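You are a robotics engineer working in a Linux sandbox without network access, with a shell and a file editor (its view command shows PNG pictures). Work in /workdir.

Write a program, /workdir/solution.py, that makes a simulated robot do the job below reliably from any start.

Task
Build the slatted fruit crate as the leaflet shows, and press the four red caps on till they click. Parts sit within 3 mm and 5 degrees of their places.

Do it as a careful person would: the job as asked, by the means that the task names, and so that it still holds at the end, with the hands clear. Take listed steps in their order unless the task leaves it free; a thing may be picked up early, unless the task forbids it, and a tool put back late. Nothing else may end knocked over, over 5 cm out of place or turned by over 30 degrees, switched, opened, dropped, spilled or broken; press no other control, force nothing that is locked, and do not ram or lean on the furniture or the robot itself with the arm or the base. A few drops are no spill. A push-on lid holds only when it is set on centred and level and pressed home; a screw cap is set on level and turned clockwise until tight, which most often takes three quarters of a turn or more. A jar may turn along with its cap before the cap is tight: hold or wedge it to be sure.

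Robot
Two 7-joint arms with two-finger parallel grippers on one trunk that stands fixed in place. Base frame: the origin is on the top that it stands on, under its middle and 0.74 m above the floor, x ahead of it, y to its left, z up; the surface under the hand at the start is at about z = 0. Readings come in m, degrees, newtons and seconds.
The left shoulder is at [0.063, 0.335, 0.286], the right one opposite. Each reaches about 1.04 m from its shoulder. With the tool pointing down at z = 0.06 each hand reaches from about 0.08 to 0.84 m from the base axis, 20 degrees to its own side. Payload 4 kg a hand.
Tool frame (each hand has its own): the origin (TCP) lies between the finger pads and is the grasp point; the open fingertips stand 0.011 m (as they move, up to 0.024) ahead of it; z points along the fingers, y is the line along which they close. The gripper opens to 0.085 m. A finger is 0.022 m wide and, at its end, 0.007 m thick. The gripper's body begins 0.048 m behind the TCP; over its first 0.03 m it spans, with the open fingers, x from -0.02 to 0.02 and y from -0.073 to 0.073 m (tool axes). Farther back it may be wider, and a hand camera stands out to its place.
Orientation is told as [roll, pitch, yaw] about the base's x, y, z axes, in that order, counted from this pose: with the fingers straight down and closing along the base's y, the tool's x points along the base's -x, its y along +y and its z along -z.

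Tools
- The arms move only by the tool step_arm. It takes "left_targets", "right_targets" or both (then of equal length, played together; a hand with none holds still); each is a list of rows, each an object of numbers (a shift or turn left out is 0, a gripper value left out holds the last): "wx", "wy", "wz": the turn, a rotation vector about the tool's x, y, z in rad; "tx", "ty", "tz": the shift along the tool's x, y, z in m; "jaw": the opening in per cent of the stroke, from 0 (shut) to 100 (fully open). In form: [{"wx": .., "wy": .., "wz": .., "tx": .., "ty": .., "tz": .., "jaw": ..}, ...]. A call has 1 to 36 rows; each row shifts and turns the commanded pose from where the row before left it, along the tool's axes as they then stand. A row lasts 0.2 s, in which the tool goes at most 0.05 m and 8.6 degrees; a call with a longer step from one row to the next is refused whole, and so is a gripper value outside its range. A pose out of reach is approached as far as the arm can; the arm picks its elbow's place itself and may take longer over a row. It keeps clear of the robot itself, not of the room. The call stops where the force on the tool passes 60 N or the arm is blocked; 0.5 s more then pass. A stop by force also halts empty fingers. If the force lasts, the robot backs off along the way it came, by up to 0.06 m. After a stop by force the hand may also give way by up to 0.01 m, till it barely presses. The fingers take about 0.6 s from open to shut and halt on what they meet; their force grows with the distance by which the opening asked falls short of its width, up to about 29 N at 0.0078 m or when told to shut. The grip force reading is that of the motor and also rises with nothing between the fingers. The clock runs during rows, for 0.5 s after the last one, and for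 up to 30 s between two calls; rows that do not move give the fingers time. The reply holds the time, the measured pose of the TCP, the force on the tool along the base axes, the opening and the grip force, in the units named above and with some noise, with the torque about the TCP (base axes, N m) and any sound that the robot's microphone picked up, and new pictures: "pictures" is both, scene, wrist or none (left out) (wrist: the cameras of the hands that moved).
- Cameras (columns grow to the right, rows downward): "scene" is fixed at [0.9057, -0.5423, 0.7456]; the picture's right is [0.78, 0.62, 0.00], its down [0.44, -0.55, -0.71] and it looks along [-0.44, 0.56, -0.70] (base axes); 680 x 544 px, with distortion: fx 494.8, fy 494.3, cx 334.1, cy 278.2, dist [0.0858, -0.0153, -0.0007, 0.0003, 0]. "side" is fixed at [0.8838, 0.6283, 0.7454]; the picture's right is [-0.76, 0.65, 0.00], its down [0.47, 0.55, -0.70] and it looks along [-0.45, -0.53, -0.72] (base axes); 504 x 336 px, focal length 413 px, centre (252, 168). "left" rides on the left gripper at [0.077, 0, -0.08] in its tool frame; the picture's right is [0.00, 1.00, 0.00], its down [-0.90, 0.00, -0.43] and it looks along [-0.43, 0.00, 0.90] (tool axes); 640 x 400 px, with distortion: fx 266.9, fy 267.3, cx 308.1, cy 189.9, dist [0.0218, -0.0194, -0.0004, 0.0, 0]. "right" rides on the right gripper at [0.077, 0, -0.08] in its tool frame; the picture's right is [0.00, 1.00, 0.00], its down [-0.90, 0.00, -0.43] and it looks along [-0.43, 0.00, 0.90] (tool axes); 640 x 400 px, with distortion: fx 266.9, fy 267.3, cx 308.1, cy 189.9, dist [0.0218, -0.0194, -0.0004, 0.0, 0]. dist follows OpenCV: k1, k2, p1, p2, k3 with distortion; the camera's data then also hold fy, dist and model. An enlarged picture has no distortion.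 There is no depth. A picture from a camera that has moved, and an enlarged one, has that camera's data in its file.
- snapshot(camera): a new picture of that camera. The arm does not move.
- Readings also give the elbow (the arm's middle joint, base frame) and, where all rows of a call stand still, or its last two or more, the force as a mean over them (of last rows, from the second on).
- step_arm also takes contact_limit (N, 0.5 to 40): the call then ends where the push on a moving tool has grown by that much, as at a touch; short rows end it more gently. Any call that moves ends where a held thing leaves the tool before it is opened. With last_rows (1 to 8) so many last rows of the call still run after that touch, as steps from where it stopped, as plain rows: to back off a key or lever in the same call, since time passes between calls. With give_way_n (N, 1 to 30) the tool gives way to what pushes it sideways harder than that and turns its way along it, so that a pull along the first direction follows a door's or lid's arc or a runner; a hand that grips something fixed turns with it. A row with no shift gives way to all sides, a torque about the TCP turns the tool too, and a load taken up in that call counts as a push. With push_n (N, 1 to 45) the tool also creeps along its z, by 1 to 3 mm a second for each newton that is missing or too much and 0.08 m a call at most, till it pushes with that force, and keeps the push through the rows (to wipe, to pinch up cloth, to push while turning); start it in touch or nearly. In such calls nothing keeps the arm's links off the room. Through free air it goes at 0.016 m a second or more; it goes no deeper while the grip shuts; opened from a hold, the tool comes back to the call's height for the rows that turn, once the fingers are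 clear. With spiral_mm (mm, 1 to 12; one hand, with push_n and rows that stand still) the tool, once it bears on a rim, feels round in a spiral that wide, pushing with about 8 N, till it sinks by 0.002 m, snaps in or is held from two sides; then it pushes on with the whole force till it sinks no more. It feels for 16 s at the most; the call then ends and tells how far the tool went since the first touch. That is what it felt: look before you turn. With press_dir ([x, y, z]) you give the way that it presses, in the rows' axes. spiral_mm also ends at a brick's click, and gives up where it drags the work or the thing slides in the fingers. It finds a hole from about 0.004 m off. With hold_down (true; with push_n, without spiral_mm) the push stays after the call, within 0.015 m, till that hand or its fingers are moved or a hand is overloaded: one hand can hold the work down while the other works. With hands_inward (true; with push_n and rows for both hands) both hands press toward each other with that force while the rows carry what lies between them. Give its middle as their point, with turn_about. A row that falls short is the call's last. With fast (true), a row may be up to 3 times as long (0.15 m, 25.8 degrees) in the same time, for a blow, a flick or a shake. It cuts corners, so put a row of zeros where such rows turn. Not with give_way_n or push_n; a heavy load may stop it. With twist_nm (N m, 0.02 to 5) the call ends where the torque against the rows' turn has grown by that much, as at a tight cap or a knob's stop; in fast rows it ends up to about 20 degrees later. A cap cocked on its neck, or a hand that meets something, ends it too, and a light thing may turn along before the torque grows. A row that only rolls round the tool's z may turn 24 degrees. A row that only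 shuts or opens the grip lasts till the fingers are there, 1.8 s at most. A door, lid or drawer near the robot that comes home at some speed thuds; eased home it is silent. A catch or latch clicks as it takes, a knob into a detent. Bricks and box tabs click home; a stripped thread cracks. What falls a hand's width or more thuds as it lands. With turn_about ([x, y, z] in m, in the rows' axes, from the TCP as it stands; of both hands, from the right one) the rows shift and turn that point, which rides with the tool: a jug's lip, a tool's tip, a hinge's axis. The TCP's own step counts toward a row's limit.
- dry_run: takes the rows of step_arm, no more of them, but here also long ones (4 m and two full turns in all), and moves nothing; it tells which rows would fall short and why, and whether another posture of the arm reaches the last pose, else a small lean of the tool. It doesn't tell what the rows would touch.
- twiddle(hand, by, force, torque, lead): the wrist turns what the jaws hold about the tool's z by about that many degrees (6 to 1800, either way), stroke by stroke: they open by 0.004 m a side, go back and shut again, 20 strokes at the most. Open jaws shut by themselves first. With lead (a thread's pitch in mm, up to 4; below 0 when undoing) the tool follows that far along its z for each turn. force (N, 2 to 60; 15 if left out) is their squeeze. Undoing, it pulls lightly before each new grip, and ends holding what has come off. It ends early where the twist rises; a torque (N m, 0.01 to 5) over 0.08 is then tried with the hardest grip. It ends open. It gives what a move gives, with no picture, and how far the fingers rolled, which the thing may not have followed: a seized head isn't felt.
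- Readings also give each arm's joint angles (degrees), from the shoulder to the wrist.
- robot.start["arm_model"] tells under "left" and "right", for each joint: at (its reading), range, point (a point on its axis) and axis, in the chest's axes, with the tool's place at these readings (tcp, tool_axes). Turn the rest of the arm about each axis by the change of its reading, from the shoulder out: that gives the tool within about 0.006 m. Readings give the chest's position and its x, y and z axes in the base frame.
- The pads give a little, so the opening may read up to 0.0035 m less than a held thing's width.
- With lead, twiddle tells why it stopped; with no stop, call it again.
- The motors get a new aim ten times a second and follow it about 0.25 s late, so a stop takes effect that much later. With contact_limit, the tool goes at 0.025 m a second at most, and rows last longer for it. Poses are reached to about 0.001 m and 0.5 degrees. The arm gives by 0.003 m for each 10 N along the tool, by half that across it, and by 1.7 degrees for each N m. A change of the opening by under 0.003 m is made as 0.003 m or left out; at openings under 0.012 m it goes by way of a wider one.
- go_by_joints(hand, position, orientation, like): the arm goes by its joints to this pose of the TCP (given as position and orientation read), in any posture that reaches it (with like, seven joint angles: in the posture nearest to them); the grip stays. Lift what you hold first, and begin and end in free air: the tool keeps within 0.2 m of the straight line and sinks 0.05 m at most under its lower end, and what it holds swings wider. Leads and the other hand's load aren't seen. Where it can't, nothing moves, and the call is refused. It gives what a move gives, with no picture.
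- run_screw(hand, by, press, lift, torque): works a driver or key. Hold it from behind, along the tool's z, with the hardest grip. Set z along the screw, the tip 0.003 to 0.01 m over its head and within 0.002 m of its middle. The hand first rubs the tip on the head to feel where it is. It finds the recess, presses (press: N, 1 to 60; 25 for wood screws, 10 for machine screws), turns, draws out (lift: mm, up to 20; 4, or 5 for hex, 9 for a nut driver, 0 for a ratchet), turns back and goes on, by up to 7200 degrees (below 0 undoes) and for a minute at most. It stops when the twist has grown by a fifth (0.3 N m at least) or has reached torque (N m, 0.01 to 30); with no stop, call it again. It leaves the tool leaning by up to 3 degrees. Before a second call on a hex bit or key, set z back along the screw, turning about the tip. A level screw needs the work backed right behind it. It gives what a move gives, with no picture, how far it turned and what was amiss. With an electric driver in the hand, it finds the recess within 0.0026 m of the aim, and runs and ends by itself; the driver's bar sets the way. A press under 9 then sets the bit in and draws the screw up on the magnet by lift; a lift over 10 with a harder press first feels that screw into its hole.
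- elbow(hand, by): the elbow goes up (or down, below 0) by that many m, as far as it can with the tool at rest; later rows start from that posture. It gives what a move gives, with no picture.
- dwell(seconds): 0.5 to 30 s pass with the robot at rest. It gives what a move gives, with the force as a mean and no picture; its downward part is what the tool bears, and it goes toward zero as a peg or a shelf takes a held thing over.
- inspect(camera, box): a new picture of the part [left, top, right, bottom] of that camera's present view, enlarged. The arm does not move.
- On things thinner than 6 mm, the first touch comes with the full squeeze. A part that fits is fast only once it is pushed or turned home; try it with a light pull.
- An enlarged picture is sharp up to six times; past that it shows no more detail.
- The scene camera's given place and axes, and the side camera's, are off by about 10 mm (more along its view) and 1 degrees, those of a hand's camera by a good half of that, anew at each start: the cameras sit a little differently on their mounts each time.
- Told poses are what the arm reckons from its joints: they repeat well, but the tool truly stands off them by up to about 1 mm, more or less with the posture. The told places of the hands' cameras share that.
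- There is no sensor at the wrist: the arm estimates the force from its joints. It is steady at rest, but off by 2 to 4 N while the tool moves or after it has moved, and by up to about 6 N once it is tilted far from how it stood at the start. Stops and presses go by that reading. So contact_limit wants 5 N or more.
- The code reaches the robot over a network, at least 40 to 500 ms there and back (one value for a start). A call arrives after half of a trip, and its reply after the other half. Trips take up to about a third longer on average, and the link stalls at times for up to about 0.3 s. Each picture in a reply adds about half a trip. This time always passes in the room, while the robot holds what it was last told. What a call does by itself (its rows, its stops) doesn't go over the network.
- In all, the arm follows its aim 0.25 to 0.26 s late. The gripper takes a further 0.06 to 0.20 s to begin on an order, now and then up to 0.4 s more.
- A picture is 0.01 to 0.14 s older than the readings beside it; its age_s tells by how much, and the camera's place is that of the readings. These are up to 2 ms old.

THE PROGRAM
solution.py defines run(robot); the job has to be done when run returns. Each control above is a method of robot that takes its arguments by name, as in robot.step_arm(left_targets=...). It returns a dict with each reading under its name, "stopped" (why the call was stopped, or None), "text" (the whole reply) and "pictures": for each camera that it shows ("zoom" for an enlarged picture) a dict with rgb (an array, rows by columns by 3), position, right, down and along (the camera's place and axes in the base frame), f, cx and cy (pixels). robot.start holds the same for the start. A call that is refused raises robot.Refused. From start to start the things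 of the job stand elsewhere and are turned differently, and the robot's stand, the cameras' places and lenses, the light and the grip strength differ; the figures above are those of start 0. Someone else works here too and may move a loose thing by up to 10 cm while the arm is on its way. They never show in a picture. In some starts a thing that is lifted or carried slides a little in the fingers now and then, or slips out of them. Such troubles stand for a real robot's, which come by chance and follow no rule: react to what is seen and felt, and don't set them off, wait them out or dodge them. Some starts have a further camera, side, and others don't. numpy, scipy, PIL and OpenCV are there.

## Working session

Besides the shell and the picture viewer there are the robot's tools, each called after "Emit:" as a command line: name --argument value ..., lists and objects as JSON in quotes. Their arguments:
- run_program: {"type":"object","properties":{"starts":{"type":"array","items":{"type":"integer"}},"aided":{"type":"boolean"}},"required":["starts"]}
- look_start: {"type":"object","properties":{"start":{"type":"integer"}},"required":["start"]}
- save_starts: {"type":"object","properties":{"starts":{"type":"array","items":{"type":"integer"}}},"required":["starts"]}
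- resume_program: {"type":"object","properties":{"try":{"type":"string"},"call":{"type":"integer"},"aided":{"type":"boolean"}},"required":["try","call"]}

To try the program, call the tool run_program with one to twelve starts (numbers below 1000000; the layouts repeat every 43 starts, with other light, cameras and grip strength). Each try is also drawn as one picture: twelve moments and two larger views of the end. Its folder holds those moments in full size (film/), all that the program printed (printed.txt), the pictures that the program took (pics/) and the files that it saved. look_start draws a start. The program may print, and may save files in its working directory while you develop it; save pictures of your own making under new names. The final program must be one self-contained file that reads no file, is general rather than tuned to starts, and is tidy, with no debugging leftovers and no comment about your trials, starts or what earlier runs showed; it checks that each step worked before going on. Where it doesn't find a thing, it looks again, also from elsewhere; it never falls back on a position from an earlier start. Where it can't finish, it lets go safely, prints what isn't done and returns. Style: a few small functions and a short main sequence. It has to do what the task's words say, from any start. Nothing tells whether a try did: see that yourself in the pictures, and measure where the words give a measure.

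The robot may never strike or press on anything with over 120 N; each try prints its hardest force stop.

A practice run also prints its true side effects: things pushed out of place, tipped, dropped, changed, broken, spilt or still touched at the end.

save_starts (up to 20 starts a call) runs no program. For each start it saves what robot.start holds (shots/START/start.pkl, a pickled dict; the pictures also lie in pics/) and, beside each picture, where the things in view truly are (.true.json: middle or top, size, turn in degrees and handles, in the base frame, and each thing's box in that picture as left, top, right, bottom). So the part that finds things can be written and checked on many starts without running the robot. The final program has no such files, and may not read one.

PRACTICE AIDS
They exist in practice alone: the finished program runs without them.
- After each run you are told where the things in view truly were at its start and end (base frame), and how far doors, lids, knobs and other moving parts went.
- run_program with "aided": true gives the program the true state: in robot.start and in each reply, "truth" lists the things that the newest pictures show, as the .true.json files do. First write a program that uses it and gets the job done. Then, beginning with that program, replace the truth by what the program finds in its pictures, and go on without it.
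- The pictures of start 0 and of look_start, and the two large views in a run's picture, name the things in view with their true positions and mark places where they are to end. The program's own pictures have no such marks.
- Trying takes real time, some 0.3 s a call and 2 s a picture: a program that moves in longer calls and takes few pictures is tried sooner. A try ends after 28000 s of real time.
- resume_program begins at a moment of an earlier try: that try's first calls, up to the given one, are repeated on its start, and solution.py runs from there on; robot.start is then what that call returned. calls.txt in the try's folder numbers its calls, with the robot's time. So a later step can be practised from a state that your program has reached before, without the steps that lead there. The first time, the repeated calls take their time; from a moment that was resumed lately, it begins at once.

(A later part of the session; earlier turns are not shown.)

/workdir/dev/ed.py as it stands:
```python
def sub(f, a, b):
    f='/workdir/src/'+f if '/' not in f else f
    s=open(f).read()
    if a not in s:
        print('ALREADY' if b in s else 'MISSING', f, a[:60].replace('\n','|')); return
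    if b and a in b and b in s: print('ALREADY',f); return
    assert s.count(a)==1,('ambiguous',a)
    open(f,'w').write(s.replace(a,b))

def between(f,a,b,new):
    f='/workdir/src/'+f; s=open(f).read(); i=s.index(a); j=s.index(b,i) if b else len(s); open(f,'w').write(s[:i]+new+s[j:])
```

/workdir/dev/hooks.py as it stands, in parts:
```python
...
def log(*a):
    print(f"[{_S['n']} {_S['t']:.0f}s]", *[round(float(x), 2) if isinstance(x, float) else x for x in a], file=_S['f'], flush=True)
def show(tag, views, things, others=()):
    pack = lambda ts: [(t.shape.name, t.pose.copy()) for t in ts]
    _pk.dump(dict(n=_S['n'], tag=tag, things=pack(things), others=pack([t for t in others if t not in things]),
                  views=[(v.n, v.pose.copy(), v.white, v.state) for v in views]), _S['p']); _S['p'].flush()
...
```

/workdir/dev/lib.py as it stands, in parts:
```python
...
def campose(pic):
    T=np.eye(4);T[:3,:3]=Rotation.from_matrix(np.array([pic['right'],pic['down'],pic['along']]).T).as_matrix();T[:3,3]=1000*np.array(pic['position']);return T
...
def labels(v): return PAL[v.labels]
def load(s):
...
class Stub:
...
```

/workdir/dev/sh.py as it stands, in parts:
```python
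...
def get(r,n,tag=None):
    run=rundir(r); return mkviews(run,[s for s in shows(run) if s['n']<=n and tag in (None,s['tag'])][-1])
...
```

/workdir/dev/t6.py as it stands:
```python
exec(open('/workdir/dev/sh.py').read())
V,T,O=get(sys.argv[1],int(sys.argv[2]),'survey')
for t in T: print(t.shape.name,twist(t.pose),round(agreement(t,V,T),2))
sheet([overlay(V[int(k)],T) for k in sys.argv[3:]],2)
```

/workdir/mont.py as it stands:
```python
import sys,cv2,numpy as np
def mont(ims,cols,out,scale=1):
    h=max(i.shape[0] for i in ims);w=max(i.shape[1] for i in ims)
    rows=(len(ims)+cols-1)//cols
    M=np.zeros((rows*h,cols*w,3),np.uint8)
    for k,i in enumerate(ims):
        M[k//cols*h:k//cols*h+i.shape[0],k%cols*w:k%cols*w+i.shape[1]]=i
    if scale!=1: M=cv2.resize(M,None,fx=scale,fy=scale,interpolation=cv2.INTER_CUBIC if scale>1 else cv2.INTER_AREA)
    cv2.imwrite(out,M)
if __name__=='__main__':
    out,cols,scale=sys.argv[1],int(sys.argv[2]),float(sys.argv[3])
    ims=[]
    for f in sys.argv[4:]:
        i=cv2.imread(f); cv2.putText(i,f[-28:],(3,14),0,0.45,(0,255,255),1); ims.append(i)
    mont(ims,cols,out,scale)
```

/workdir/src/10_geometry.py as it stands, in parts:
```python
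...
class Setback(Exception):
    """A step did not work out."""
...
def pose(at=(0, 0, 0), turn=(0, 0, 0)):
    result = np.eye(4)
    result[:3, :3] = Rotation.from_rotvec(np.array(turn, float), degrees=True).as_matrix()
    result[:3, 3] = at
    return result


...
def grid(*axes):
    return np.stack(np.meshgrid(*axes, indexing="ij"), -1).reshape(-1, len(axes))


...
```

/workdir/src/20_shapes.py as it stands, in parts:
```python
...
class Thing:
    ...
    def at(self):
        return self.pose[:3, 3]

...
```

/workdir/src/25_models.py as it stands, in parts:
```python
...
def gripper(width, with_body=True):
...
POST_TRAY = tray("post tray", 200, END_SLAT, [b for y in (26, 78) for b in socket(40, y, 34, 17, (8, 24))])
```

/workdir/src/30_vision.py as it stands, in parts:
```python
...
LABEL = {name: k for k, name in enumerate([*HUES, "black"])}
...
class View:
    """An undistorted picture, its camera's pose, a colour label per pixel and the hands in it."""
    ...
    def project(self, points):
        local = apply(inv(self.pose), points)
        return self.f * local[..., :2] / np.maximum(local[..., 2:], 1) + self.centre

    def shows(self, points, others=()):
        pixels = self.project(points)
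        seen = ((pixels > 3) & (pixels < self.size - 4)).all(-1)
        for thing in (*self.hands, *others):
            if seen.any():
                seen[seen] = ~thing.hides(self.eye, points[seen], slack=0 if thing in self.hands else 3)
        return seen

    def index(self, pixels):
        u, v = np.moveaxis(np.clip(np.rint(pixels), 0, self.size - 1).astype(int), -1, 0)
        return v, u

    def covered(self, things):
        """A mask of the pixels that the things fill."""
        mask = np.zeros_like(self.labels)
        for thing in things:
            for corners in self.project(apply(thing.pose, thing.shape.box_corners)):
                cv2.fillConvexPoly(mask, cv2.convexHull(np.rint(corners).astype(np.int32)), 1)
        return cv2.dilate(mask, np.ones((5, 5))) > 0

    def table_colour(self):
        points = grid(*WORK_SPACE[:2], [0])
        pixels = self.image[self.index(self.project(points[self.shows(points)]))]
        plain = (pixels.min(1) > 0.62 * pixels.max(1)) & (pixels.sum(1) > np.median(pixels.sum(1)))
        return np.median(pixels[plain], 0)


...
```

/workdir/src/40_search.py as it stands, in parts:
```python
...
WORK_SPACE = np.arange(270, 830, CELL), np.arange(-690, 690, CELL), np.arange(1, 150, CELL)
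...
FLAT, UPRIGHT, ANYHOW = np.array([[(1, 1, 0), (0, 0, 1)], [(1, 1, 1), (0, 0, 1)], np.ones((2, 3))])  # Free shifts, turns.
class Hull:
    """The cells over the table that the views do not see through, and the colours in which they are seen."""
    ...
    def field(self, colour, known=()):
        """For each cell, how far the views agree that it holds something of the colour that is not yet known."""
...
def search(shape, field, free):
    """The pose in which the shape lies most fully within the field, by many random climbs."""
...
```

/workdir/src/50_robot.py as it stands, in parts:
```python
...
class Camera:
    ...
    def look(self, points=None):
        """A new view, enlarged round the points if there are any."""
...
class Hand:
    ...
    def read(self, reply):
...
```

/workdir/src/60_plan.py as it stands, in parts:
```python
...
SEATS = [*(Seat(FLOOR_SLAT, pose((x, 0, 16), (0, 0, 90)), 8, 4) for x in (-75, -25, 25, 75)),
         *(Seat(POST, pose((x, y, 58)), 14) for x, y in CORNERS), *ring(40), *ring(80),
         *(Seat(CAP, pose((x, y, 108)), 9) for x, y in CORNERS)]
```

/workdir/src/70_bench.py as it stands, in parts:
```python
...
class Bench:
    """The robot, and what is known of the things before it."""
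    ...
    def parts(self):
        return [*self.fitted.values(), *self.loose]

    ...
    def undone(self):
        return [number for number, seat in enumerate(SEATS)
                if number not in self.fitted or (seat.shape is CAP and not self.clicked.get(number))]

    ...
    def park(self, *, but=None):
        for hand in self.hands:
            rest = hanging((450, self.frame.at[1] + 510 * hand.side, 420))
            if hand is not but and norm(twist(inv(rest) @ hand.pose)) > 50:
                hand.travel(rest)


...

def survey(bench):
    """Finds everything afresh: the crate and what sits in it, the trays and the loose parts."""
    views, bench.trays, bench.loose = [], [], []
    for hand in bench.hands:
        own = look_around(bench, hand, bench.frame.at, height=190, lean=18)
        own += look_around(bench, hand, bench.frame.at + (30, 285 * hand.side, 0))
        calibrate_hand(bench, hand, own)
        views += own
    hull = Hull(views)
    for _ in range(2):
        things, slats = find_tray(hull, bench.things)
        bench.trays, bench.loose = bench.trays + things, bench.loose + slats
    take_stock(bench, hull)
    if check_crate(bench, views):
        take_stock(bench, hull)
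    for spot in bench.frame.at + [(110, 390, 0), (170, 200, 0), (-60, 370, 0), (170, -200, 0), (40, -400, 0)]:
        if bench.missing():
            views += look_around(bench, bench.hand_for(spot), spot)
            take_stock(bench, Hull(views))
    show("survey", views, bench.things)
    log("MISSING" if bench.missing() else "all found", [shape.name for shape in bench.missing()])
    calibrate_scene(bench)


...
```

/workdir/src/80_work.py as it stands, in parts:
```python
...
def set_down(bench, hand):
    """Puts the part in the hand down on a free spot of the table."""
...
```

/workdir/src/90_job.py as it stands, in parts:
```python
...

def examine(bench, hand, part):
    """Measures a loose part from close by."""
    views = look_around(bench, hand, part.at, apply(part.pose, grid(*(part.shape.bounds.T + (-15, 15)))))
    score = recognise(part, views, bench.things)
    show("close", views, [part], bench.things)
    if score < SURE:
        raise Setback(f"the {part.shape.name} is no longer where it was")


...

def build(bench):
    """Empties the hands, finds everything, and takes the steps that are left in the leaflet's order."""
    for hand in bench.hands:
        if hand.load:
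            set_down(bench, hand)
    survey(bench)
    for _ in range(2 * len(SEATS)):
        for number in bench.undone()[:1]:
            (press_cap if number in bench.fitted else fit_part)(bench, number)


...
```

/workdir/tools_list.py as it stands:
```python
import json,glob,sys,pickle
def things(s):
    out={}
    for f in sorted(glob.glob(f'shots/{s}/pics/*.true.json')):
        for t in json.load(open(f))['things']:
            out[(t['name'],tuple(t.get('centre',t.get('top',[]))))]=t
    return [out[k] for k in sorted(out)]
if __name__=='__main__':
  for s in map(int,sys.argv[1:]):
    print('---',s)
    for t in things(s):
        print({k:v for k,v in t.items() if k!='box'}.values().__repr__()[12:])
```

View /workdir/v/a.png

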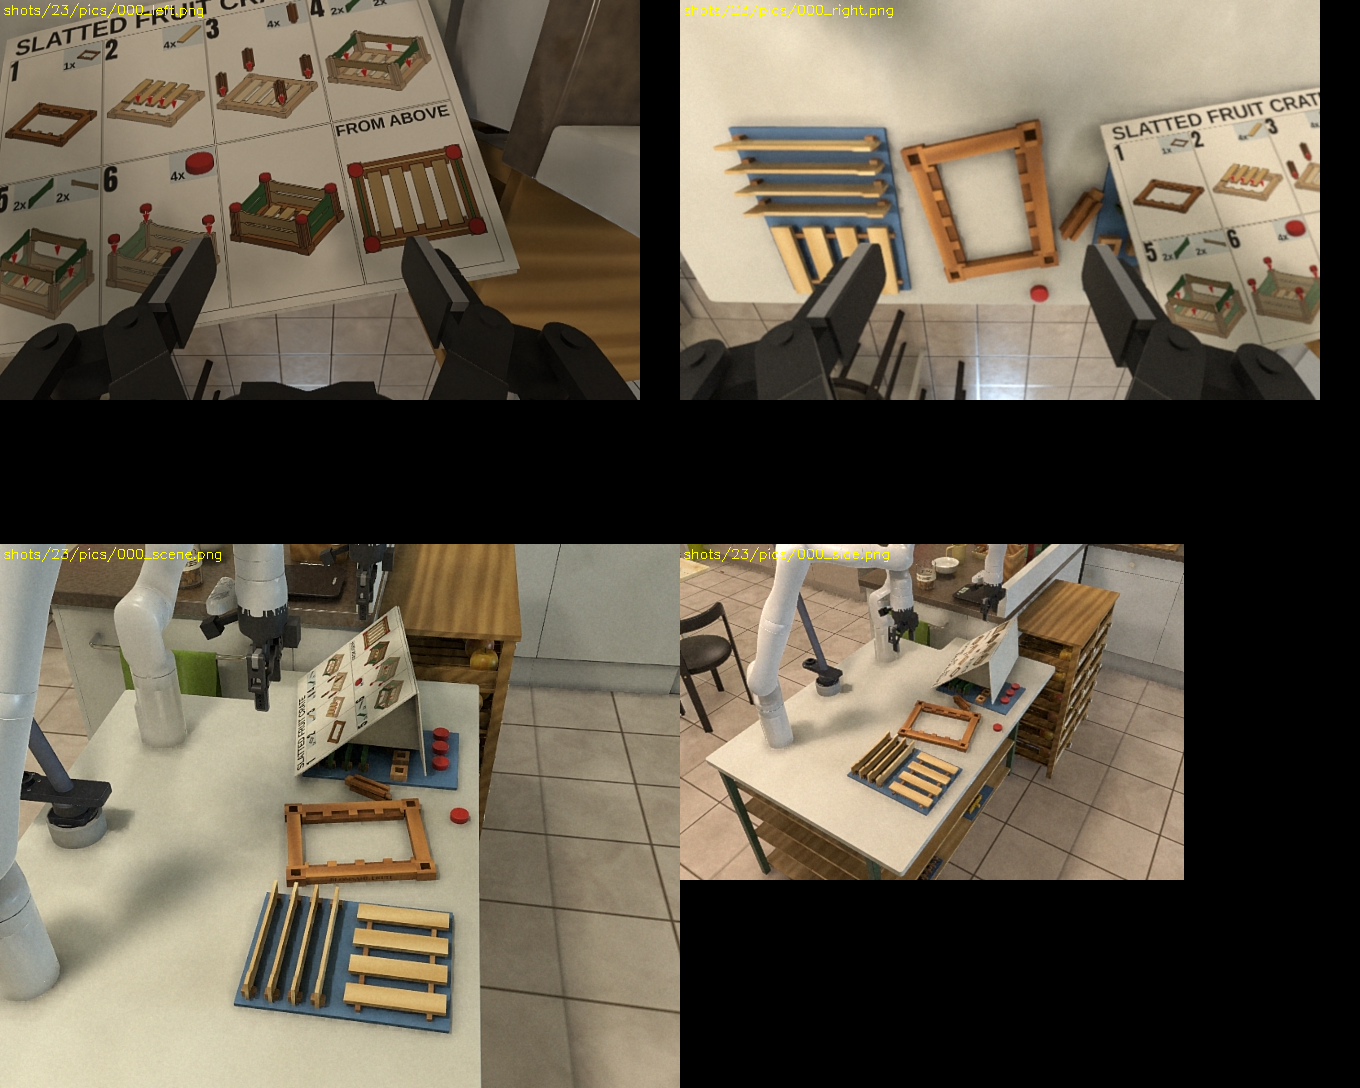

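```bash
cd /workdir && export OMP_NUM_THREADS=1; cat > dev/t16.py <<'EOF'
exec(open('/workdir/dev/lib.py').read())
for n in sorted(int(d.split('/')[-1]) for d in glob.glob('/workdir/shots/*')):
    if len(sys.argv)>1 and n<int(sys.argv[1]): continue
    st=Stub(n); pic=st.start['pictures']['scene']; hands=[Hand(st,'right',-1),Hand(st,'left',1)]
    w=View(pic,campose(pic)).table_colour()
    view=View(pic,campose(pic),w,[Thing(gripper(85),h.pose) for h in hands])
    hull,boards=Hull([view]),[]
    for _ in range(2):
        boards.append(Thing(POST_TRAY.board, search(POST_TRAY.board, hull.field("blue", boards), FLAT)))
    print(n,[(b.at[:2].round().tolist(),round(float(np.mean(hull.labels[0][view.covered([b])]==LABEL['table'])),2)) for b in boards],flush=True)
EOF
timeout 560 python3 dev/t16.py
```

```text
0 [([489.0, -295.0], 0.0), ([479.0, 285.0], 0.05)]
1 [([465.0, -240.0], 0.03), ([468.0, 296.0], 0.06)]
2 [([472.0, -337.0], 0.01), ([475.0, 240.0], 0.08)]
3 [([498.0, 160.0], 0.01), ([507.0, -392.0], 0.01)]
4 [([507.0, -451.0], 0.01), ([494.0, 108.0], 0.08)]
5 [([540.0, -269.0], 0.03), ([536.0, 278.0], 0.03)]
6 [([535.0, -375.0], 0.01), ([558.0, 187.0], 0.05)]
7 [([511.0, -369.0], 0.01), ([504.0, 221.0], 0.04)]
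8 [([534.0, 237.0], 0.03), ([537.0, -309.0], 0.03)]
9 [([539.0, 364.0], 0.31), ([548.0, -252.0], 0.02)]
10 [([545.0, -392.0], 0.01), ([549.0, 182.0], 0.05)]
11 [([546.0, 231.0], 0.05), ([540.0, -299.0], 0.04)]
12 [([561.0, -198.0], 0.03), ([558.0, 345.0], 0.03)]
13 [([476.0, 234.0], 0.02), ([467.0, -323.0], 0.02)]
14 [([534.0, -448.0], 0.02), ([518.0, 105.0], 0.17)]
15 [([484.0, 283.0], 0.03), ([492.0, -255.0], 0.03)]
16 [([591.0, -420.0], 0.18), ([532.0, 215.0], 0.01)]
17 [([517.0, -443.0], 0.02), ([486.0, 142.0], 0.08)]
18 [([570.0, -288.0], 0.03), ([570.0, 281.0], 0.09)]
19 [([541.0, -354.0], 0.01), ([547.0, 213.0], 0.08)]
20 [([543.0, -410.0], 0.04), ([533.0, 127.0], 0.07)]
21 [([489.0, 177.0], 0.01), ([549.0, -435.0], 0.25)]
22 [([511.0, 308.0], 0.05), ([525.0, -229.0], 0.03)]
23 [([537.0, -228.0], 0.04), ([525.0, 369.0], 0.33)]
24 [([545.0, -355.0], 0.01), ([570.0, 223.0], 0.15)]
25 [([522.0, -220.0], 0.04), ([517.0, 329.0], 0.05)]
26 [([549.0, -358.0], 0.03), ([522.0, 147.0], 0.24)]
27 [([483.0, -230.0], 0.02), ([487.0, 344.0], 0.08)]
28 [([567.0, -347.0], 0.02), ([543.0, 264.0], 0.26)]
29 [([537.0, -250.0], 0.03), ([537.0, 286.0], 0.04)]
```

```bash
cd /workdir && export OMP_NUM_THREADS=1; cat > dev/t16.py <<'EOF'
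exec(open('/workdir/dev/lib.py').read())
for n in sorted(int(d.split('/')[-1]) for d in glob.glob('/workdir/shots/*')):
    if len(sys.argv)>1 and n<int(sys.argv[1]): continue
    st=Stub(n); hands=[Hand(st,'right',-1),Hand(st,'left',1)]; out=[]
    for c in ('left','right','scene'):
        pic=st.start['pictures'][c]
        w=View(pic,campose(pic)).table_colour()
        view=View(pic,campose(pic),w)
        P=grid(*WORK_SPACE[:2],[20]); P=P[view.shows(P)&(P[:,1]>0)]
        L=view.labels[view.index(view.project(P))]
        out.append([int((L==LABEL[k]).sum()*9/100) for k in ('blue','green')])
    print(n,hands[1].pose[:3,3].round(),out,flush=True)
EOF
timeout 560 python3 dev/t16.py; cat /tmp/r0.txt /tmp/r1.txt
```

```text
0 [407. 454. 322.] [[325, 66], [309, 92], [234, 185]]
1 [447. 463. 262.] [[333, 74], [324, 84], [270, 192]]
2 [400. 422. 343.] [[301, 69], [314, 85], [224, 157]]
3 [511. 429. 246.] [[282, 20], [312, 54], [306, 147]]
4 [404. 219. 339.] [[297, 90], [321, 91], [211, 171]]
5 [486. 412. 251.] [[344, 78], [276, 70], [270, 177]]
6 [503. 449. 258.] [[286, 48], [204, 110], [214, 136]]
7 [454. 299. 330.] [[374, 64], [340, 86], [288, 144]]
8 [532. 408. 312.] [[326, 50], [247, 97], [271, 155]]
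9 [398. 547. 294.] [[252, 109], [213, 118], [252, 153]]
10 [520. 351. 282.] [[369, 63], [288, 77], [225, 184]]
11 [511. 363. 293.] [[356, 69], [249, 130], [275, 162]]
12 [455. 599. 278.] [[288, 73], [261, 104], [267, 175]]
13 [471. 467. 242.] [[300, 61], [264, 89], [249, 205]]
14 [489. 237. 283.] [[361, 62], [257, 38], [162, 152]]
15 [435. 474. 280.] [[363, 67], [255, 104], [267, 210]]
16 [364. 281. 349.] [[288, 113], [231, 113], [250, 226]]
17 [488. 240. 263.] [[316, 68], [291, 77], [245, 177]]
18 [389. 462. 327.] [[280, 101], [224, 128], [279, 133]]
19 [461. 425. 333.] [[364, 81], [264, 134], [260, 146]]
20 [508. 361. 292.] [[293, 68], [264, 82], [269, 140]]
21 [455. 298. 299.] [[360, 67], [307, 95], [281, 220]]
22 [369. 507. 351.] [[273, 107], [248, 126], [296, 154]]
23 [479. 510. 252.] [[0, 33], [41, 9], [229, 31]]
24 [434. 327. 252.] [[327, 99], [227, 131], [217, 157]]
25 [398. 498. 348.] [[305, 102], [228, 131], [316, 151]]
26 [442. 445. 347.] [[330, 81], [223, 115], [308, 68]]
27 [426. 540. 283.] [[339, 73], [234, 106], [223, 155]]
28 [490. 412. 301.] [[308, 65], [293, 116], [184, 173]]
29 [389. 497. 351.] [[275, 93], [233, 131], [321, 180]]
018_start0 29 12 28  
018_start10 29 12 22  
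018_start12 29 12 25 LOST ('post', [522.0, 443.0, 68.0]) NEW ('post', [522.0, 442.0, 52.0])
018_start4 29 12 21 LOST ('post', [576.0, 43.0, 62.0]) NEW ('post', [576.0, 43.0, 53.0])
018_start6 35 15 26  
018_start8 29 12 61  
023_start13 29 12 31  
023_start13 597 12 21  
023_start13 899 12 10  
023_start14 266 12 31  
023_start14 851 12 14  
023_start15 334 12 27  
023_start15 874 12 6  
023_start16 71 12 36 LOST ('floor slat', [768.0, 405.0, 74.0]) NEW ('floor slat', [628.0, -307.0, 29.0])
023_start17 78 15 26  
023_start17 861 12 4  
023_start18 245 12 21  
023_start18 741 12 10  
023_start19 71 12 26  
023_start2 331 12 21  
023_start2 806 12 9  
018_start1 29 12 64 LOST ('post', [494.0, 127.0, 33.0]) NEW ('post', [496.0, 122.0, 33.0])
018_start11 35 15 20  
018_start3 29 12 23  
018_start5 35 15 22  
018_start7 29 12 23  
018_start9 29 12 24  
023_start13 166 12 30  
023_start13 707 12 17  
023_start14 29 12 37  
023_start14 441 12 18  
023_start15 29 12 73 LOST ('long slat', [354.0, -275.0, 24.0]) NEW ('long slat', [354.0, -256.0, 22.0])
023_start15 681 12 13  
023_start16 29 12 26  
023_start17 29 12 23  
023_start17 381 12 13  
023_start18 29 12 26  
023_start18 614 12 14  
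023_start19 29 12 27  
```

```bash
cd /workdir && export OMP_NUM_THREADS=1; cat tools_list.py; python3 - <<'EOF'
import json
for s,k in ((15,'long'),(1,'post')):
    j=json.load(open(f'/workdir/shots/{s}/pics/000_scene.true.json'))
    for t in (j if isinstance(j,list) else j.get('things',j)):
        if k in json.dumps(t)[:60]: print(s,json.dumps(t)[:260])
EOF
python3 dev/t6.py 023_start15 29 0 3 4 5 | grep -E "long|tray"
```

```text
import json,glob,sys,pickle
def things(s):
    out={}
    for f in sorted(glob.glob(f'shots/{s}/pics/*.true.json')):
        for t in json.load(open(f))['things']:
            out[(t['name'],tuple(t.get('centre',t.get('top',[]))))]=t
    return [out[k] for k in sorted(out)]
if __name__=='__main__':
  for s in map(int,sys.argv[1:]):
    print('---',s)
    for t in things(s):
        print({k:v for k,v in t.items() if k!='box'}.values().__repr__()[12:])
15 {"name": "long side slat", "centre": [0.46, -0.275, 0.028], "size": [0.214, 0.006, 0.04], "yaw": 90.0, "tilt": 0, "foot_top_z": [0.008, 0.048], "box": [152, 179, 227, 245]}
15 {"name": "long side slat", "centre": [0.425, -0.275, 0.028], "size": [0.214, 0.006, 0.04], "yaw": 90.0, "tilt": 0, "foot_top_z": [0.008, 0.048], "box": [166, 173, 241, 236]}
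15 {"name": "long side slat", "centre": [0.39, -0.275, 0.028], "size": [0.214, 0.006, 0.04], "yaw": 90.0, "tilt": 0, "foot_top_z": [0.008, 0.048], "box": [181, 166, 256, 228]}
15 {"name": "long side slat", "centre": [0.355, -0.275, 0.028], "size": [0.214, 0.006, 0.04], "yaw": 90.0, "tilt": 0, "foot_top_z": [0.008, 0.048], "box": [196, 159, 270, 220]}
1 {"name": "corner post", "centre": [0.494, 0.127, 0.033], "size": [0.026, 0.026, 0.104], "yaw": -155.0, "tilt": 90, "foot_top_z": [0.02, 0.046], "box": [312, 298, 380, 332]}
1 {"name": "corner post", "centre": [0.499, 0.394, 0.052], "size": [0.026, 0.026, 0.104], "yaw": 19.0, "tilt": 0, "foot_top_z": [0.0, 0.104], "box": [483, 381, 516, 438]}
1 {"name": "corner post", "centre": [0.535, 0.306, 0.062], "size": [0.026, 0.026, 0.104], "yaw": 90.0, "tilt": 0, "foot_top_z": [0.01, 0.114], "box": [411, 355, 443, 413]}
1 {"name": "corner post", "centre": [0.563, 0.395, 0.052], "size": [0.026, 0.026, 0.104], "yaw": 85.0, "tilt": 0, "foot_top_z": [0.0, 0.104], "box": [452, 413, 492, 473]}
wood tray [ 495.1  -274.43   -0.     -0.      0.      0.02] 0.77
wood tray fittings [ 495.1  -274.43   -0.     -0.      0.      0.02] 0.45
post tray [483.58 274.29  -0.    -0.    -0.     6.37] 0.89
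post tray fittings [483.58 274.29  -0.    -0.    -0.     6.37] 0.57
long slat [ 353.97 -274.67   23.7     3.64   -0.79   89.78] 0.69
long slat [ 390.35 -274.58   28.95   -0.68   -0.65   89.95] 0.84
long slat [ 425.03 -275.15   28.82   -0.43   -0.47   89.98] 0.72
long slat [ 459.82 -275.15   29.05   -0.16   -0.23   90.03] 0.89
```

View /workdir/v/a.png

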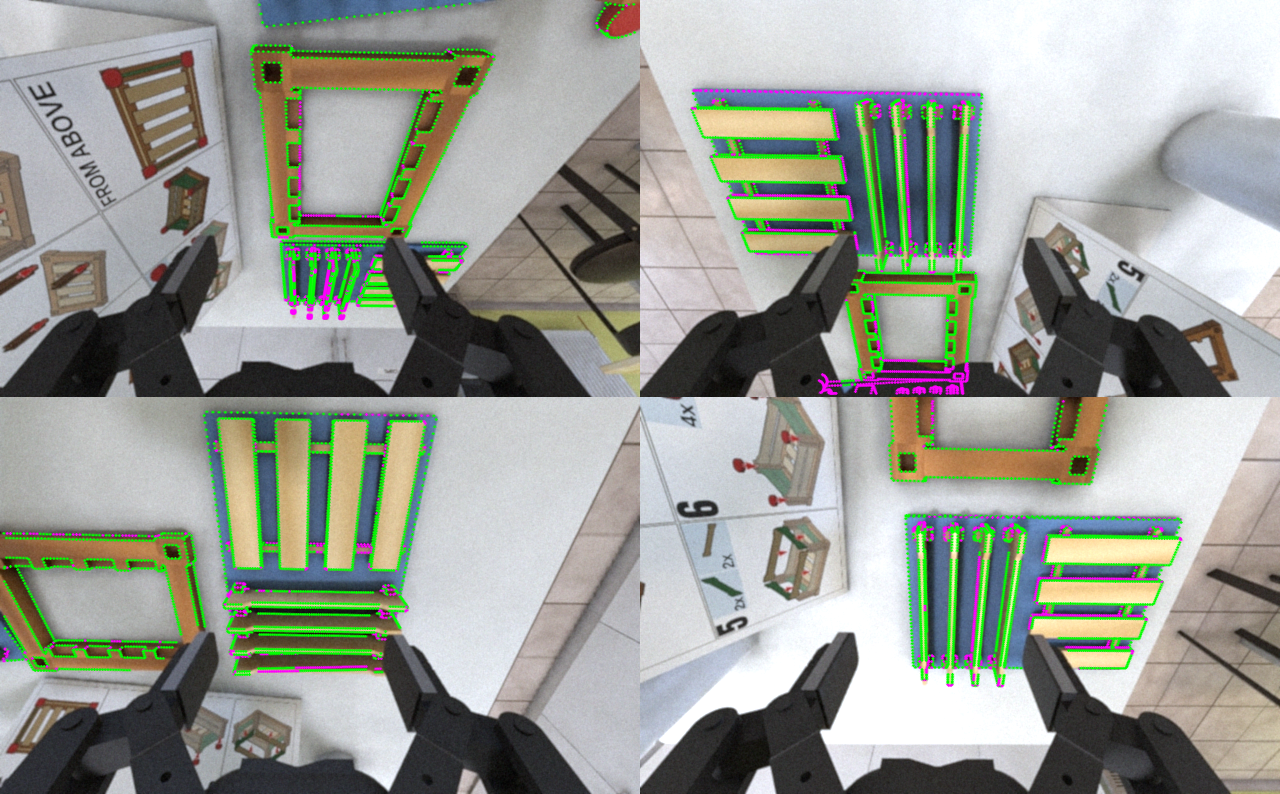

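```bash
cd /workdir && cat > /tmp/e2.py <<'EOF'
exec(open('/workdir/dev/ed.py').read())
between('90_job.py','def build(bench):',None,'''def clear_hands(bench):
    for hand in bench.hands:
        if hand.load:
            set_down(bench, hand)
    bench.park()


def build(bench):
    """Finds everything, and takes the steps that are left in the leaflet's order."""
    clear_hands(bench)
    survey(bench)
    for _ in range(2 * len(SEATS)):
        for number in bench.undone()[:1]:
            (press_cap if number in bench.fitted else fit_part)(bench, number)


def attempt(robot, bench, work):
    """Does the work and tells whether it went through; the hands shun the poses in which it did not."""
    try:
        work(bench)
        return True
    except (Setback, robot.Refused) as setback:
        print(f"Setback: {setback}")
        for hand in bench.hands:
            hand.mishaps.append(hand.pose)
        return False


def run(robot):
    bench, attempts = Bench(robot), Counter()
    while bench.undone() and attempts[len(bench.undone())] < PATIENCE:
        attempt(robot, bench, build)
        attempts[len(bench.undone())] += 1
    if not any(attempt(robot, bench, clear_hands) for _ in range(3)):
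        print("Not done: the hands are not clear")
    for name, count in Counter(SEATS[number].shape.name for number in bench.undone()).items():
        print(f"Not done: {count} of the 4 {name}s")
    log("DONE" if not bench.undone() else "UNDONE", bench.undone())
''')
sub('90_job.py','''the job

def examine''','''the job

PATIENCE = 8  # So many attempts may end at the same step.


def examine''')
sub('70_bench.py','''def survey(bench):
    """Finds everything afresh: the crate and what sits in it, the trays and the loose parts."""
''','''def tray_stands_free(hand, spot):
    """Whether the parked hand sees enough of the tray at the spot to go down over it."""
    view, points = hand.camera.look(), spot + grid(range(-170, 170, 5), range(-150, 150, 5), [0])
    log("blue", hand.name, np.mean(view.labels[view.index(view.project(points))] == LABEL["blue"]))
    show("blue", [view], [])
    return np.mean(view.labels[view.index(view.project(points))] == LABEL["blue"]) > 0.1


def survey(bench):
    """Finds everything afresh: the crate and what sits in it, the trays and the loose parts."""
    beside = {hand: (30, 285 * hand.side, 0) for hand in bench.hands}
    if not bench.trays and not all(tray_stands_free(hand, bench.frame.at + beside[hand]) for hand in bench.hands):
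        raise Setback("a tray is covered")
''')
sub('70_bench.py','bench.frame.at + (30, 285 * hand.side, 0))','bench.frame.at + beside[hand])')
EOF
python3 /tmp/e2.py
cat > dev/x3.py <<'EOF'

def run(robot):
    bench = Bench(robot); bench.park()
    for hand in bench.hands: tray_stands_free(hand, bench.frame.at + (30, 285 * hand.side, 0))
EOF
./mk dev/x3.py; tail -n 8 /tmp/r0.txt /tmp/r1.txt
```

```text
==> /tmp/r0.txt <==
023_start2 331 12 21  
023_start2 806 12 9  
023_start20 174 12 40  
023_start20 494 12 12  
023_start20 816 12 10  
023_start21 29 12 22  
023_start21 379 27 35  
023_start22 72 12 34 LOST ('post', [574.0, 239.0, 62.0]) NEW ('post', [574.0, 239.0, 55.0])

==> /tmp/r1.txt <==
023_start19 29 12 27  
023_start2 29 12 48  
023_start2 571 12 13  
023_start20 29 12 24  
023_start20 349 12 46  
023_start20 573 12 14  
023_start20 998 12 7  
023_start21 204 12 26  
```

Emit:
run_program --starts '[23,66,9,14,26,28,3,6]'

```text
start 23: the program ran to its end; ended at 17 s after 7 calls; force stops 0; side effects: none; picture: runs/024_start23/film.png
truly, at the start (base frame, m): crate bottom frame middle [0.523, 0.042, 0.01], turned -168.0 degrees; floor slat middle [0.623, -0.306, 0.02], turned 90.0 degrees; corner post middle [0.528, 0.196, 0.013], turned -25.0 degrees; long side slat middle [0.51, -0.225, 0.028], turned 90.0 degrees; green end slat middle [0.509, 0.33, 0.028], turned 90.0 degrees; floor slat middle [0.623, -0.252, 0.02], turned 90.0 degrees; corner post middle [0.534, 0.358, 0.044], turned -164.0 degrees; long side slat middle [0.475, -0.225, 0.028], turned 90.0 degrees; green end slat middle [0.475, 0.33, 0.028], turned 90.0 degrees; floor slat middle [0.623, -0.198, 0.02], turned 90.0 degrees; long side slat middle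 [0.44, -0.225, 0.028], turned 90.0 degrees; green end slat middle [0.44, 0.33, 0.028], turned 90.0 degrees; floor slat middle [0.623, -0.144, 0.02], turned 90.0 degrees; long side slat middle [0.405, -0.225, 0.028], turned 90.0 degrees; post cap middle [0.712, 0.144, 0.007], turned 6.0 degrees; post cap middle [0.668, 0.3, 0.015], turned 93.0 degrees
truly, at the end (base frame, m): crate bottom frame middle [0.523, 0.042, 0.01], turned -168.0 degrees; floor slat middle [0.623, -0.306, 0.02], turned 90.0 degrees; corner post middle [0.528, 0.196, 0.013], turned -25.0 degrees; long side slat middle [0.51, -0.225, 0.028], turned 90.0 degrees; green end slat middle [0.509, 0.33, 0.028], turned 90.0 degrees; floor slat middle [0.623, -0.252, 0.02], turned 90.0 degrees; corner post middle [0.534, 0.358, 0.044], turned -164.0 degrees; long side slat middle [0.475, -0.225, 0.028], turned 90.0 degrees; green end slat middle [0.475, 0.33, 0.028], turned 90.0 degrees; floor slat middle [0.623, -0.198, 0.02], turned 90.0 degrees; corner post middle [0.585, 0.356, 0.062], turned 90.0 degrees; long side slat middle [0.44, -0.225, 0.028], turned 90.0 degrees; green end slat middle [0.44, 0.33, 0.028], turned 90.0 degrees; floor slat middle [0.623, -0.144, 0.02], turned 90.0 degrees; long side slat middle [0.405, -0.225, 0.028], turned 90.0 degrees; post cap middle [0.712, 0.144, 0.007], turned 6.0 degrees

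start 66: the program ran to its end; ended at 17 s after 7 calls; force stops 0; side effects: none; picture: runs/024_start66/film.png
truly, at the start (base frame, m): crate bottom frame middle [0.523, 0.041, 0.01], turned -168.0 degrees; floor slat middle [0.623, -0.306, 0.02], turned 90.0 degrees; corner post middle [0.502, 0.175, 0.013], turned 2.0 degrees; long side slat middle [0.51, -0.225, 0.028], turned 90.0 degrees; green end slat middle [0.509, 0.33, 0.028], turned 90.0 degrees; floor slat middle [0.623, -0.252, 0.02], turned 90.0 degrees; corner post middle [0.531, 0.35, 0.043], turned 180.0 degrees; long side slat middle [0.475, -0.225, 0.028], turned 90.0 degrees; green end slat middle [0.475, 0.33, 0.028], turned 90.0 degrees; floor slat middle [0.623, -0.198, 0.02], turned 90.0 degrees; long side slat middle [0.44, -0.225, 0.028], turned 90.0 degrees; green end slat middle [0.44, 0.33, 0.028], turned 90.0 degrees; floor slat middle [0.623, -0.144, 0.02], turned 90.0 degrees; long side slat middle [0.405, -0.225, 0.028], turned 90.0 degrees; green end slat middle [0.405, 0.341, 0.028], turned 90.0 degrees; post cap middle [0.71, 0.151, 0.007], turned 11.0 degrees
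truly, at the end (base frame, m): crate bottom frame middle [0.523, 0.041, 0.01], turned -168.0 degrees; floor slat middle [0.623, -0.306, 0.02], turned 90.0 degrees; corner post middle [0.502, 0.175, 0.013], turned 2.0 degrees; long side slat middle [0.51, -0.225, 0.028], turned 90.0 degrees; green end slat middle [0.509, 0.33, 0.028], turned 90.0 degrees; floor slat middle [0.623, -0.252, 0.02], turned 90.0 degrees; corner post middle [0.531, 0.35, 0.043], turned 180.0 degrees; long side slat middle [0.475, -0.225, 0.028], turned 90.0 degrees; green end slat middle [0.475, 0.33, 0.028], turned 90.0 degrees; floor slat middle [0.623, -0.198, 0.02], turned 90.0 degrees; corner post middle [0.585, 0.356, 0.062], turned 90.0 degrees; long side slat middle [0.44, -0.225, 0.028], turned 90.0 degrees; green end slat middle [0.44, 0.33, 0.028], turned 90.0 degrees; floor slat middle [0.623, -0.144, 0.02], turned 90.0 degrees; long side slat middle [0.405, -0.225, 0.028], turned 90.0 degrees; green end slat middle [0.405, 0.341, 0.028], turned 90.0 degrees

start 9: the program ran to its end; ended at 16 s after 7 calls; force stops 0; side effects: none; picture: runs/024_start9/film.png
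truly, at the start (base frame, m): crate bottom frame middle [0.464, 0.072, 0.01], turned 86.0 degrees; floor slat middle [0.623, -0.299, 0.02], turned 92.0 degrees; corner post middle [0.585, 0.252, 0.062], turned 90.0 degrees; long side slat middle [0.508, -0.222, 0.028], turned 92.0 degrees; green end slat middle [0.51, 0.33, 0.028], turned 90.0 degrees; floor slat middle [0.621, -0.245, 0.02], turned 92.0 degrees; corner post middle [0.585, 0.304, 0.062], turned 90.0 degrees; long side slat middle [0.473, -0.223, 0.028], turned 92.0 degrees; green end slat middle [0.475, 0.33, 0.028], turned 90.0 degrees; floor slat middle [0.62, -0.191, 0.02], turned 92.0 degrees; corner post middle [0.545, 0.362, 0.06], turned -168.0 degrees; long side slat middle [0.438, -0.224, 0.028], turned 92.0 degrees; green end slat middle [0.44, 0.33, 0.028], turned 90.0 degrees; floor slat middle [0.618, -0.137, 0.02], turned 92.0 degrees; corner post middle [0.373, 0.405, 0.052], turned 169.0 degrees; long side slat middle [0.403, -0.225, 0.028], turned 92.0 degrees
truly, at the end (base frame, m): crate bottom frame middle [0.464, 0.072, 0.01], turned 86.0 degrees; floor slat middle [0.623, -0.299, 0.02], turned 92.0 degrees; corner post middle [0.585, 0.252, 0.062], turned 90.0 degrees; long side slat middle [0.508, -0.222, 0.028], turned 92.0 degrees; green end slat middle [0.51, 0.33, 0.028], turned 90.0 degrees; floor slat middle [0.621, -0.245, 0.02], turned 92.0 degrees; corner post middle [0.585, 0.304, 0.062], turned 90.0 degrees; long side slat middle [0.473, -0.223, 0.028], turned 92.0 degrees; green end slat middle [0.475, 0.33, 0.028], turned 90.0 degrees; floor slat middle [0.62, -0.191, 0.02], turned 92.0 degrees; corner post middle [0.545, 0.362, 0.06], turned -168.0 degrees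; long side slat middle [0.438, -0.224, 0.028], turned 92.0 degrees; green end slat middle [0.44, 0.33, 0.028], turned 90.0 degrees; floor slat middle [0.618, -0.137, 0.02], turned 92.0 degrees; corner post middle [0.373, 0.405, 0.052], turned 169.0 degrees; long side slat middle [0.403, -0.225, 0.028], turned 92.0 degrees

start 14: the program ran to its end; ended at 17 s after 7 calls; force stops 0; side effects: none; picture: runs/024_start14/film.png
truly, at the start (base frame, m): crate bottom frame middle [0.511, -0.158, 0.01], turned 89.0 degrees; floor slat middle [0.62, -0.508, 0.02], turned 90.0 degrees; corner post middle [0.638, 0.031, 0.06], turned 75.0 degrees; long side slat middle [0.507, -0.427, 0.028], turned 90.0 degrees; green end slat middle [0.501, 0.125, 0.028], turned 89.0 degrees; floor slat middle [0.62, -0.454, 0.02], turned 90.0 degrees; corner post middle [0.567, 0.286, 0.013], turned -27.0 degrees; long side slat middle [0.472, -0.427, 0.028], turned 90.0 degrees; green end slat middle [0.466, 0.125, 0.028], turned 89.0 degrees; floor slat middle [0.62, -0.4, 0.02], turned 90.0 degrees; corner post middle [0.673, 0.259, 0.052], turned 30.0 degrees; long side slat middle [0.437, -0.427, 0.028], turned 90.0 degrees; green end slat middle [0.431, 0.126, 0.028], turned 89.0 degrees; floor slat middle [0.619, -0.346, 0.02], turned 90.0 degrees; corner post middle [0.533, 0.109, 0.06], turned -5.0 degrees; long side slat middle [0.402, -0.427, 0.028], turned 90.0 degrees
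truly, at the end (base frame, m): crate bottom frame middle [0.511, -0.158, 0.01], turned 89.0 degrees; floor slat middle [0.62, -0.508, 0.02], turned 90.0 degrees; corner post middle [0.638, 0.031, 0.06], turned 75.0 degrees; long side slat middle [0.507, -0.427, 0.028], turned 90.0 degrees; green end slat middle [0.501, 0.125, 0.028], turned 89.0 degrees; floor slat middle [0.62, -0.454, 0.02], turned 90.0 degrees; corner post middle [0.567, 0.286, 0.013], turned -27.0 degrees; long side slat middle [0.472, -0.427, 0.028], turned 90.0 degrees; green end slat middle [0.466, 0.125, 0.028], turned 89.0 degrees; floor slat middle [0.62, -0.4, 0.02], turned 90.0 degrees; corner post middle [0.673, 0.259, 0.052], turned 30.0 degrees; long side slat middle [0.437, -0.427, 0.028], turned 90.0 degrees; green end slat middle [0.431, 0.126, 0.028], turned 89.0 degrees; floor slat middle [0.619, -0.346, 0.02], turned 90.0 degrees; corner post middle [0.533, 0.109, 0.06], turned -5.0 degrees; long side slat middle [0.402, -0.427, 0.028], turned 90.0 degrees

start 26: the program ran to its end; ended at 15 s after 7 calls; force stops 0; side effects: none; picture: runs/024_start26/film.png
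truly, at the start (base frame, m): crate bottom frame middle [0.489, -0.038, 0.01], turned 91.0 degrees; floor slat middle [0.623, -0.406, 0.02], turned 90.0 degrees; corner post middle [0.684, 0.137, 0.021], turned 103.0 degrees; long side slat middle [0.51, -0.325, 0.028], turned 90.0 degrees; green end slat middle [0.51, 0.23, 0.028], turned 90.0 degrees; floor slat middle [0.623, -0.352, 0.02], turned 90.0 degrees; corner post middle [0.552, 0.212, 0.06], turned -106.0 degrees; long side slat middle [0.475, -0.325, 0.028], turned 90.0 degrees; green end slat middle [0.475, 0.23, 0.028], turned 90.0 degrees; floor slat middle [0.623, -0.298, 0.02], turned 90.0 degrees; corner post middle [0.663, 0.271, 0.021], turned -95.0 degrees; long side slat middle [0.44, -0.325, 0.028], turned 90.0 degrees; green end slat middle [0.44, 0.23, 0.028], turned 90.0 degrees; floor slat middle [0.623, -0.244, 0.02], turned 90.0 degrees; corner post middle [0.684, 0.362, 0.052], turned -77.0 degrees; long side slat middle [0.405, -0.325, 0.028], turned 90.0 degrees
truly, at the end (base frame, m): crate bottom frame middle [0.489, -0.038, 0.01], turned 91.0 degrees; floor slat middle [0.623, -0.406, 0.02], turned 90.0 degrees; corner post middle [0.684, 0.137, 0.021], turned 103.0 degrees; long side slat middle [0.51, -0.325, 0.028], turned 90.0 degrees; green end slat middle [0.51, 0.23, 0.028], turned 90.0 degrees; floor slat middle [0.623, -0.352, 0.02], turned 90.0 degrees; corner post middle [0.552, 0.212, 0.06], turned -106.0 degrees; long side slat middle [0.475, -0.325, 0.028], turned 90.0 degrees; green end slat middle [0.475, 0.23, 0.028], turned 90.0 degrees; floor slat middle [0.623, -0.298, 0.02], turned 90.0 degrees; corner post middle [0.663, 0.271, 0.021], turned -95.0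 degrees; long side slat middle [0.44, -0.325, 0.028], turned 90.0 degrees; green end slat middle [0.44, 0.23, 0.028], turned 90.0 degrees; floor slat middle [0.623, -0.244, 0.02], turned 90.0 degrees; corner post middle [0.684, 0.362, 0.052], turned -77.0 degrees; long side slat middle [0.405, -0.325, 0.028], turned 90.0 degrees

start 28: the program ran to its end; ended at 15 s after 7 calls; force stops 0; side effects: none; picture: runs/024_start28/film.png
truly, at the start (base frame, m): crate bottom frame middle [0.523, -0.037, 0.01], turned 87.0 degrees; floor slat middle [0.623, -0.406, 0.02], turned 90.0 degrees; corner post middle [0.585, 0.152, 0.062], turned 90.0 degrees; long side slat middle [0.51, -0.325, 0.028], turned 90.0 degrees; green end slat middle [0.51, 0.23, 0.028], turned 90.0 degrees; floor slat middle [0.623, -0.352, 0.02], turned 90.0 degrees; corner post middle [0.585, 0.204, 0.062], turned 90.0 degrees; long side slat middle [0.475, -0.325, 0.028], turned 90.0 degrees; green end slat middle [0.475, 0.23, 0.028], turned 90.0 degrees; floor slat middle [0.623, -0.298, 0.02], turned 90.0 degrees; corner post middle [0.681, 0.284, 0.021], turned 171.0 degrees; long side slat middle [0.44, -0.325, 0.028], turned 90.0 degrees; green end slat middle [0.44, 0.23, 0.028], turned 90.0 degrees; floor slat middle [0.623, -0.244, 0.02], turned 90.0 degrees; corner post middle [0.592, 0.344, 0.052], turned -146.0 degrees; long side slat middle [0.405, -0.325, 0.028], turned 90.0 degrees
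truly, at the end (base frame, m): crate bottom frame middle [0.523, -0.037, 0.01], turned 87.0 degrees; floor slat middle [0.623, -0.406, 0.02], turned 90.0 degrees; corner post middle [0.585, 0.152, 0.062], turned 90.0 degrees; long side slat middle [0.51, -0.325, 0.028], turned 90.0 degrees; green end slat middle [0.51, 0.23, 0.028], turned 90.0 degrees; floor slat middle [0.623, -0.352, 0.02], turned 90.0 degrees; corner post middle [0.585, 0.204, 0.062], turned 90.0 degrees; long side slat middle [0.475, -0.325, 0.028], turned 90.0 degrees; green end slat middle [0.475, 0.23, 0.028], turned 90.0 degrees; floor slat middle [0.623, -0.298, 0.02], turned 90.0 degrees; corner post middle [0.681, 0.284, 0.021], turned 171.0 degrees; long side slat middle [0.44, -0.325, 0.028], turned 90.0 degrees; green end slat middle [0.44, 0.23, 0.028], turned 90.0 degrees; floor slat middle [0.623, -0.244, 0.02], turned 90.0 degrees; corner post middle [0.592, 0.344, 0.052], turned -146.0 degrees; long side slat middle [0.405, -0.325, 0.028], turned 90.0 degrees

start 3: the program ran to its end; ended at 15 s after 7 calls; force stops 0; side effects: none; picture: runs/024_start3/film.png
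truly, at the start (base frame, m): crate bottom frame middle [0.495, -0.084, 0.01], turned -85.0 degrees; floor slat middle [0.568, -0.447, 0.02], turned 88.0 degrees; corner post middle [0.6, 0.106, 0.06], turned -76.0 degrees; long side slat middle [0.458, -0.362, 0.028], turned 88.0 degrees; green end slat middle [0.459, 0.18, 0.028], turned 90.0 degrees; floor slat middle [0.57, -0.393, 0.02], turned 88.0 degrees; corner post middle [0.623, 0.318, 0.052], turned -179.0 degrees; long side slat middle [0.423, -0.361, 0.028], turned 88.0 degrees; green end slat middle [0.425, 0.18, 0.028], turned 90.0 degrees; floor slat middle [0.572, -0.339, 0.02], turned 88.0 degrees; corner post middle [0.476, 0.216, 0.053], turned 123.0 degrees; long side slat middle [0.388, -0.36, 0.028], turned 88.0 degrees; green end slat middle [0.39, 0.18, 0.028], turned 90.0 degrees; floor slat middle [0.574, -0.286, 0.02], turned 88.0 degrees; corner post middle [0.579, 0.308, 0.052], turned -88.0 degrees; long side slat middle [0.353, -0.359, 0.028], turned 88.0 degrees
truly, at the end (base frame, m): crate bottom frame middle [0.495, -0.084, 0.01], turned -85.0 degrees; floor slat middle [0.568, -0.447, 0.02], turned 88.0 degrees; corner post middle [0.6, 0.106, 0.06], turned -76.0 degrees; long side slat middle [0.458, -0.362, 0.028], turned 88.0 degrees; green end slat middle [0.459, 0.18, 0.028], turned 90.0 degrees; floor slat middle [0.57, -0.393, 0.02], turned 88.0 degrees; corner post middle [0.623, 0.318, 0.052], turned -179.0 degrees; long side slat middle [0.423, -0.361, 0.028], turned 88.0 degrees; green end slat middle [0.425, 0.18, 0.028], turned 90.0 degrees; floor slat middle [0.572, -0.339, 0.02], turned 88.0 degrees; corner post middle [0.476, 0.216, 0.053], turned 123.0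 degrees; long side slat middle [0.388, -0.36, 0.028], turned 88.0 degrees; green end slat middle [0.39, 0.18, 0.028], turned 90.0 degrees; floor slat middle [0.574, -0.286, 0.02], turned 88.0 degrees; corner post middle [0.579, 0.308, 0.052], turned -88.0 degrees; long side slat middle [0.353, -0.359, 0.028], turned 88.0 degrees

start 6: the program ran to its end; ended at 16 s after 7 calls; force stops 0; side effects: none; picture: runs/024_start6/film.png
truly, at the start (base frame, m): crate bottom frame middle [0.47, -0.069, 0.01], turned 89.0 degrees; floor slat middle [0.607, -0.451, 0.02], turned 87.0 degrees; corner post middle [0.609, 0.07, 0.052], turned 11.0 degrees; long side slat middle [0.499, -0.364, 0.028], turned 87.0 degrees; green end slat middle [0.509, 0.18, 0.028], turned 90.0 degrees; floor slat middle [0.61, -0.397, 0.02], turned 87.0 degrees; corner post middle [0.544, 0.195, 0.06], turned 4.0 degrees; long side slat middle [0.464, -0.362, 0.028], turned 87.0 degrees; green end slat middle [0.475, 0.18, 0.028], turned 90.0 degrees; floor slat middle [0.613, -0.343, 0.02], turned 87.0 degrees; corner post middle [0.523, 0.157, 0.05], turned 0.0 degrees; long side slat middle [0.429, -0.359, 0.028], turned 87.0 degrees; green end slat middle [0.44, 0.18, 0.028], turned 90.0 degrees; floor slat middle [0.616, -0.289, 0.02], turned 87.0 degrees; corner post middle [0.617, 0.228, 0.06], turned 8.0 degrees; long side slat middle [0.394, -0.357, 0.028], turned 87.0 degrees
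truly, at the end (base frame, m): crate bottom frame middle [0.47, -0.069, 0.01], turned 89.0 degrees; floor slat middle [0.607, -0.451, 0.02], turned 87.0 degrees; corner post middle [0.609, 0.07, 0.052], turned 11.0 degrees; long side slat middle [0.499, -0.364, 0.028], turned 87.0 degrees; green end slat middle [0.509, 0.18, 0.028], turned 90.0 degrees; floor slat middle [0.61, -0.397, 0.02], turned 87.0 degrees; corner post middle [0.544, 0.195, 0.06], turned 4.0 degrees; long side slat middle [0.464, -0.362, 0.028], turned 87.0 degrees; green end slat middle [0.475, 0.18, 0.028], turned 90.0 degrees; floor slat middle [0.613, -0.343, 0.02], turned 87.0 degrees; corner post middle [0.523, 0.157, 0.05], turned 0.0 degrees; long side slat middle [0.429, -0.359, 0.028], turned 87.0 degrees; green end slat middle [0.44, 0.18, 0.028], turned 90.0 degrees; floor slat middle [0.616, -0.289, 0.02], turned 87.0 degrees; corner post middle [0.617, 0.228, 0.06], turned 8.0 degrees; long side slat middle [0.394, -0.357, 0.028], turned 87.0 degrees
```

```bash
cd /workdir && for d in runs/024_start*; do echo $d $(grep blue $d/log.txt | cut -d' ' -f4-); done; export OMP_NUM_THREADS=1; python3 mont.py v/a.png 2 0.8 $(ls runs/024_start23/pics/*zoom.png | tail -1) $(ls runs/024_start9/pics/*zoom.png | tail -1); tail -n 3 /tmp/r0.txt /tmp/r1.txt
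```

```text
runs/024_start14 right 0.33 left 0.47
runs/024_start23 right 0.26 left 0.07
runs/024_start26 right 0.25 left 0.41
runs/024_start28 right 0.3 left 0.5
runs/024_start3 right 0.24 left 0.39
runs/024_start6 right 0.27 left 0.33
runs/024_start66 right 0.26 left 0.1
runs/024_start9 right 0.25 left 0.39
==> /tmp/r0.txt <==
023_start21 29 12 22  
023_start21 379 27 35  
023_start22 72 12 34 LOST ('post', [574.0, 239.0, 62.0]) NEW ('post', [574.0, 239.0, 55.0])

==> /tmp/r1.txt <==
023_start21 204 12 26  
023_start22 29 12 48 LOST ('post', [660.0, 527.0, 13.0]) NEW ('post', [659.0, 519.0, 17.0])
023_start22 292 12 34  
```

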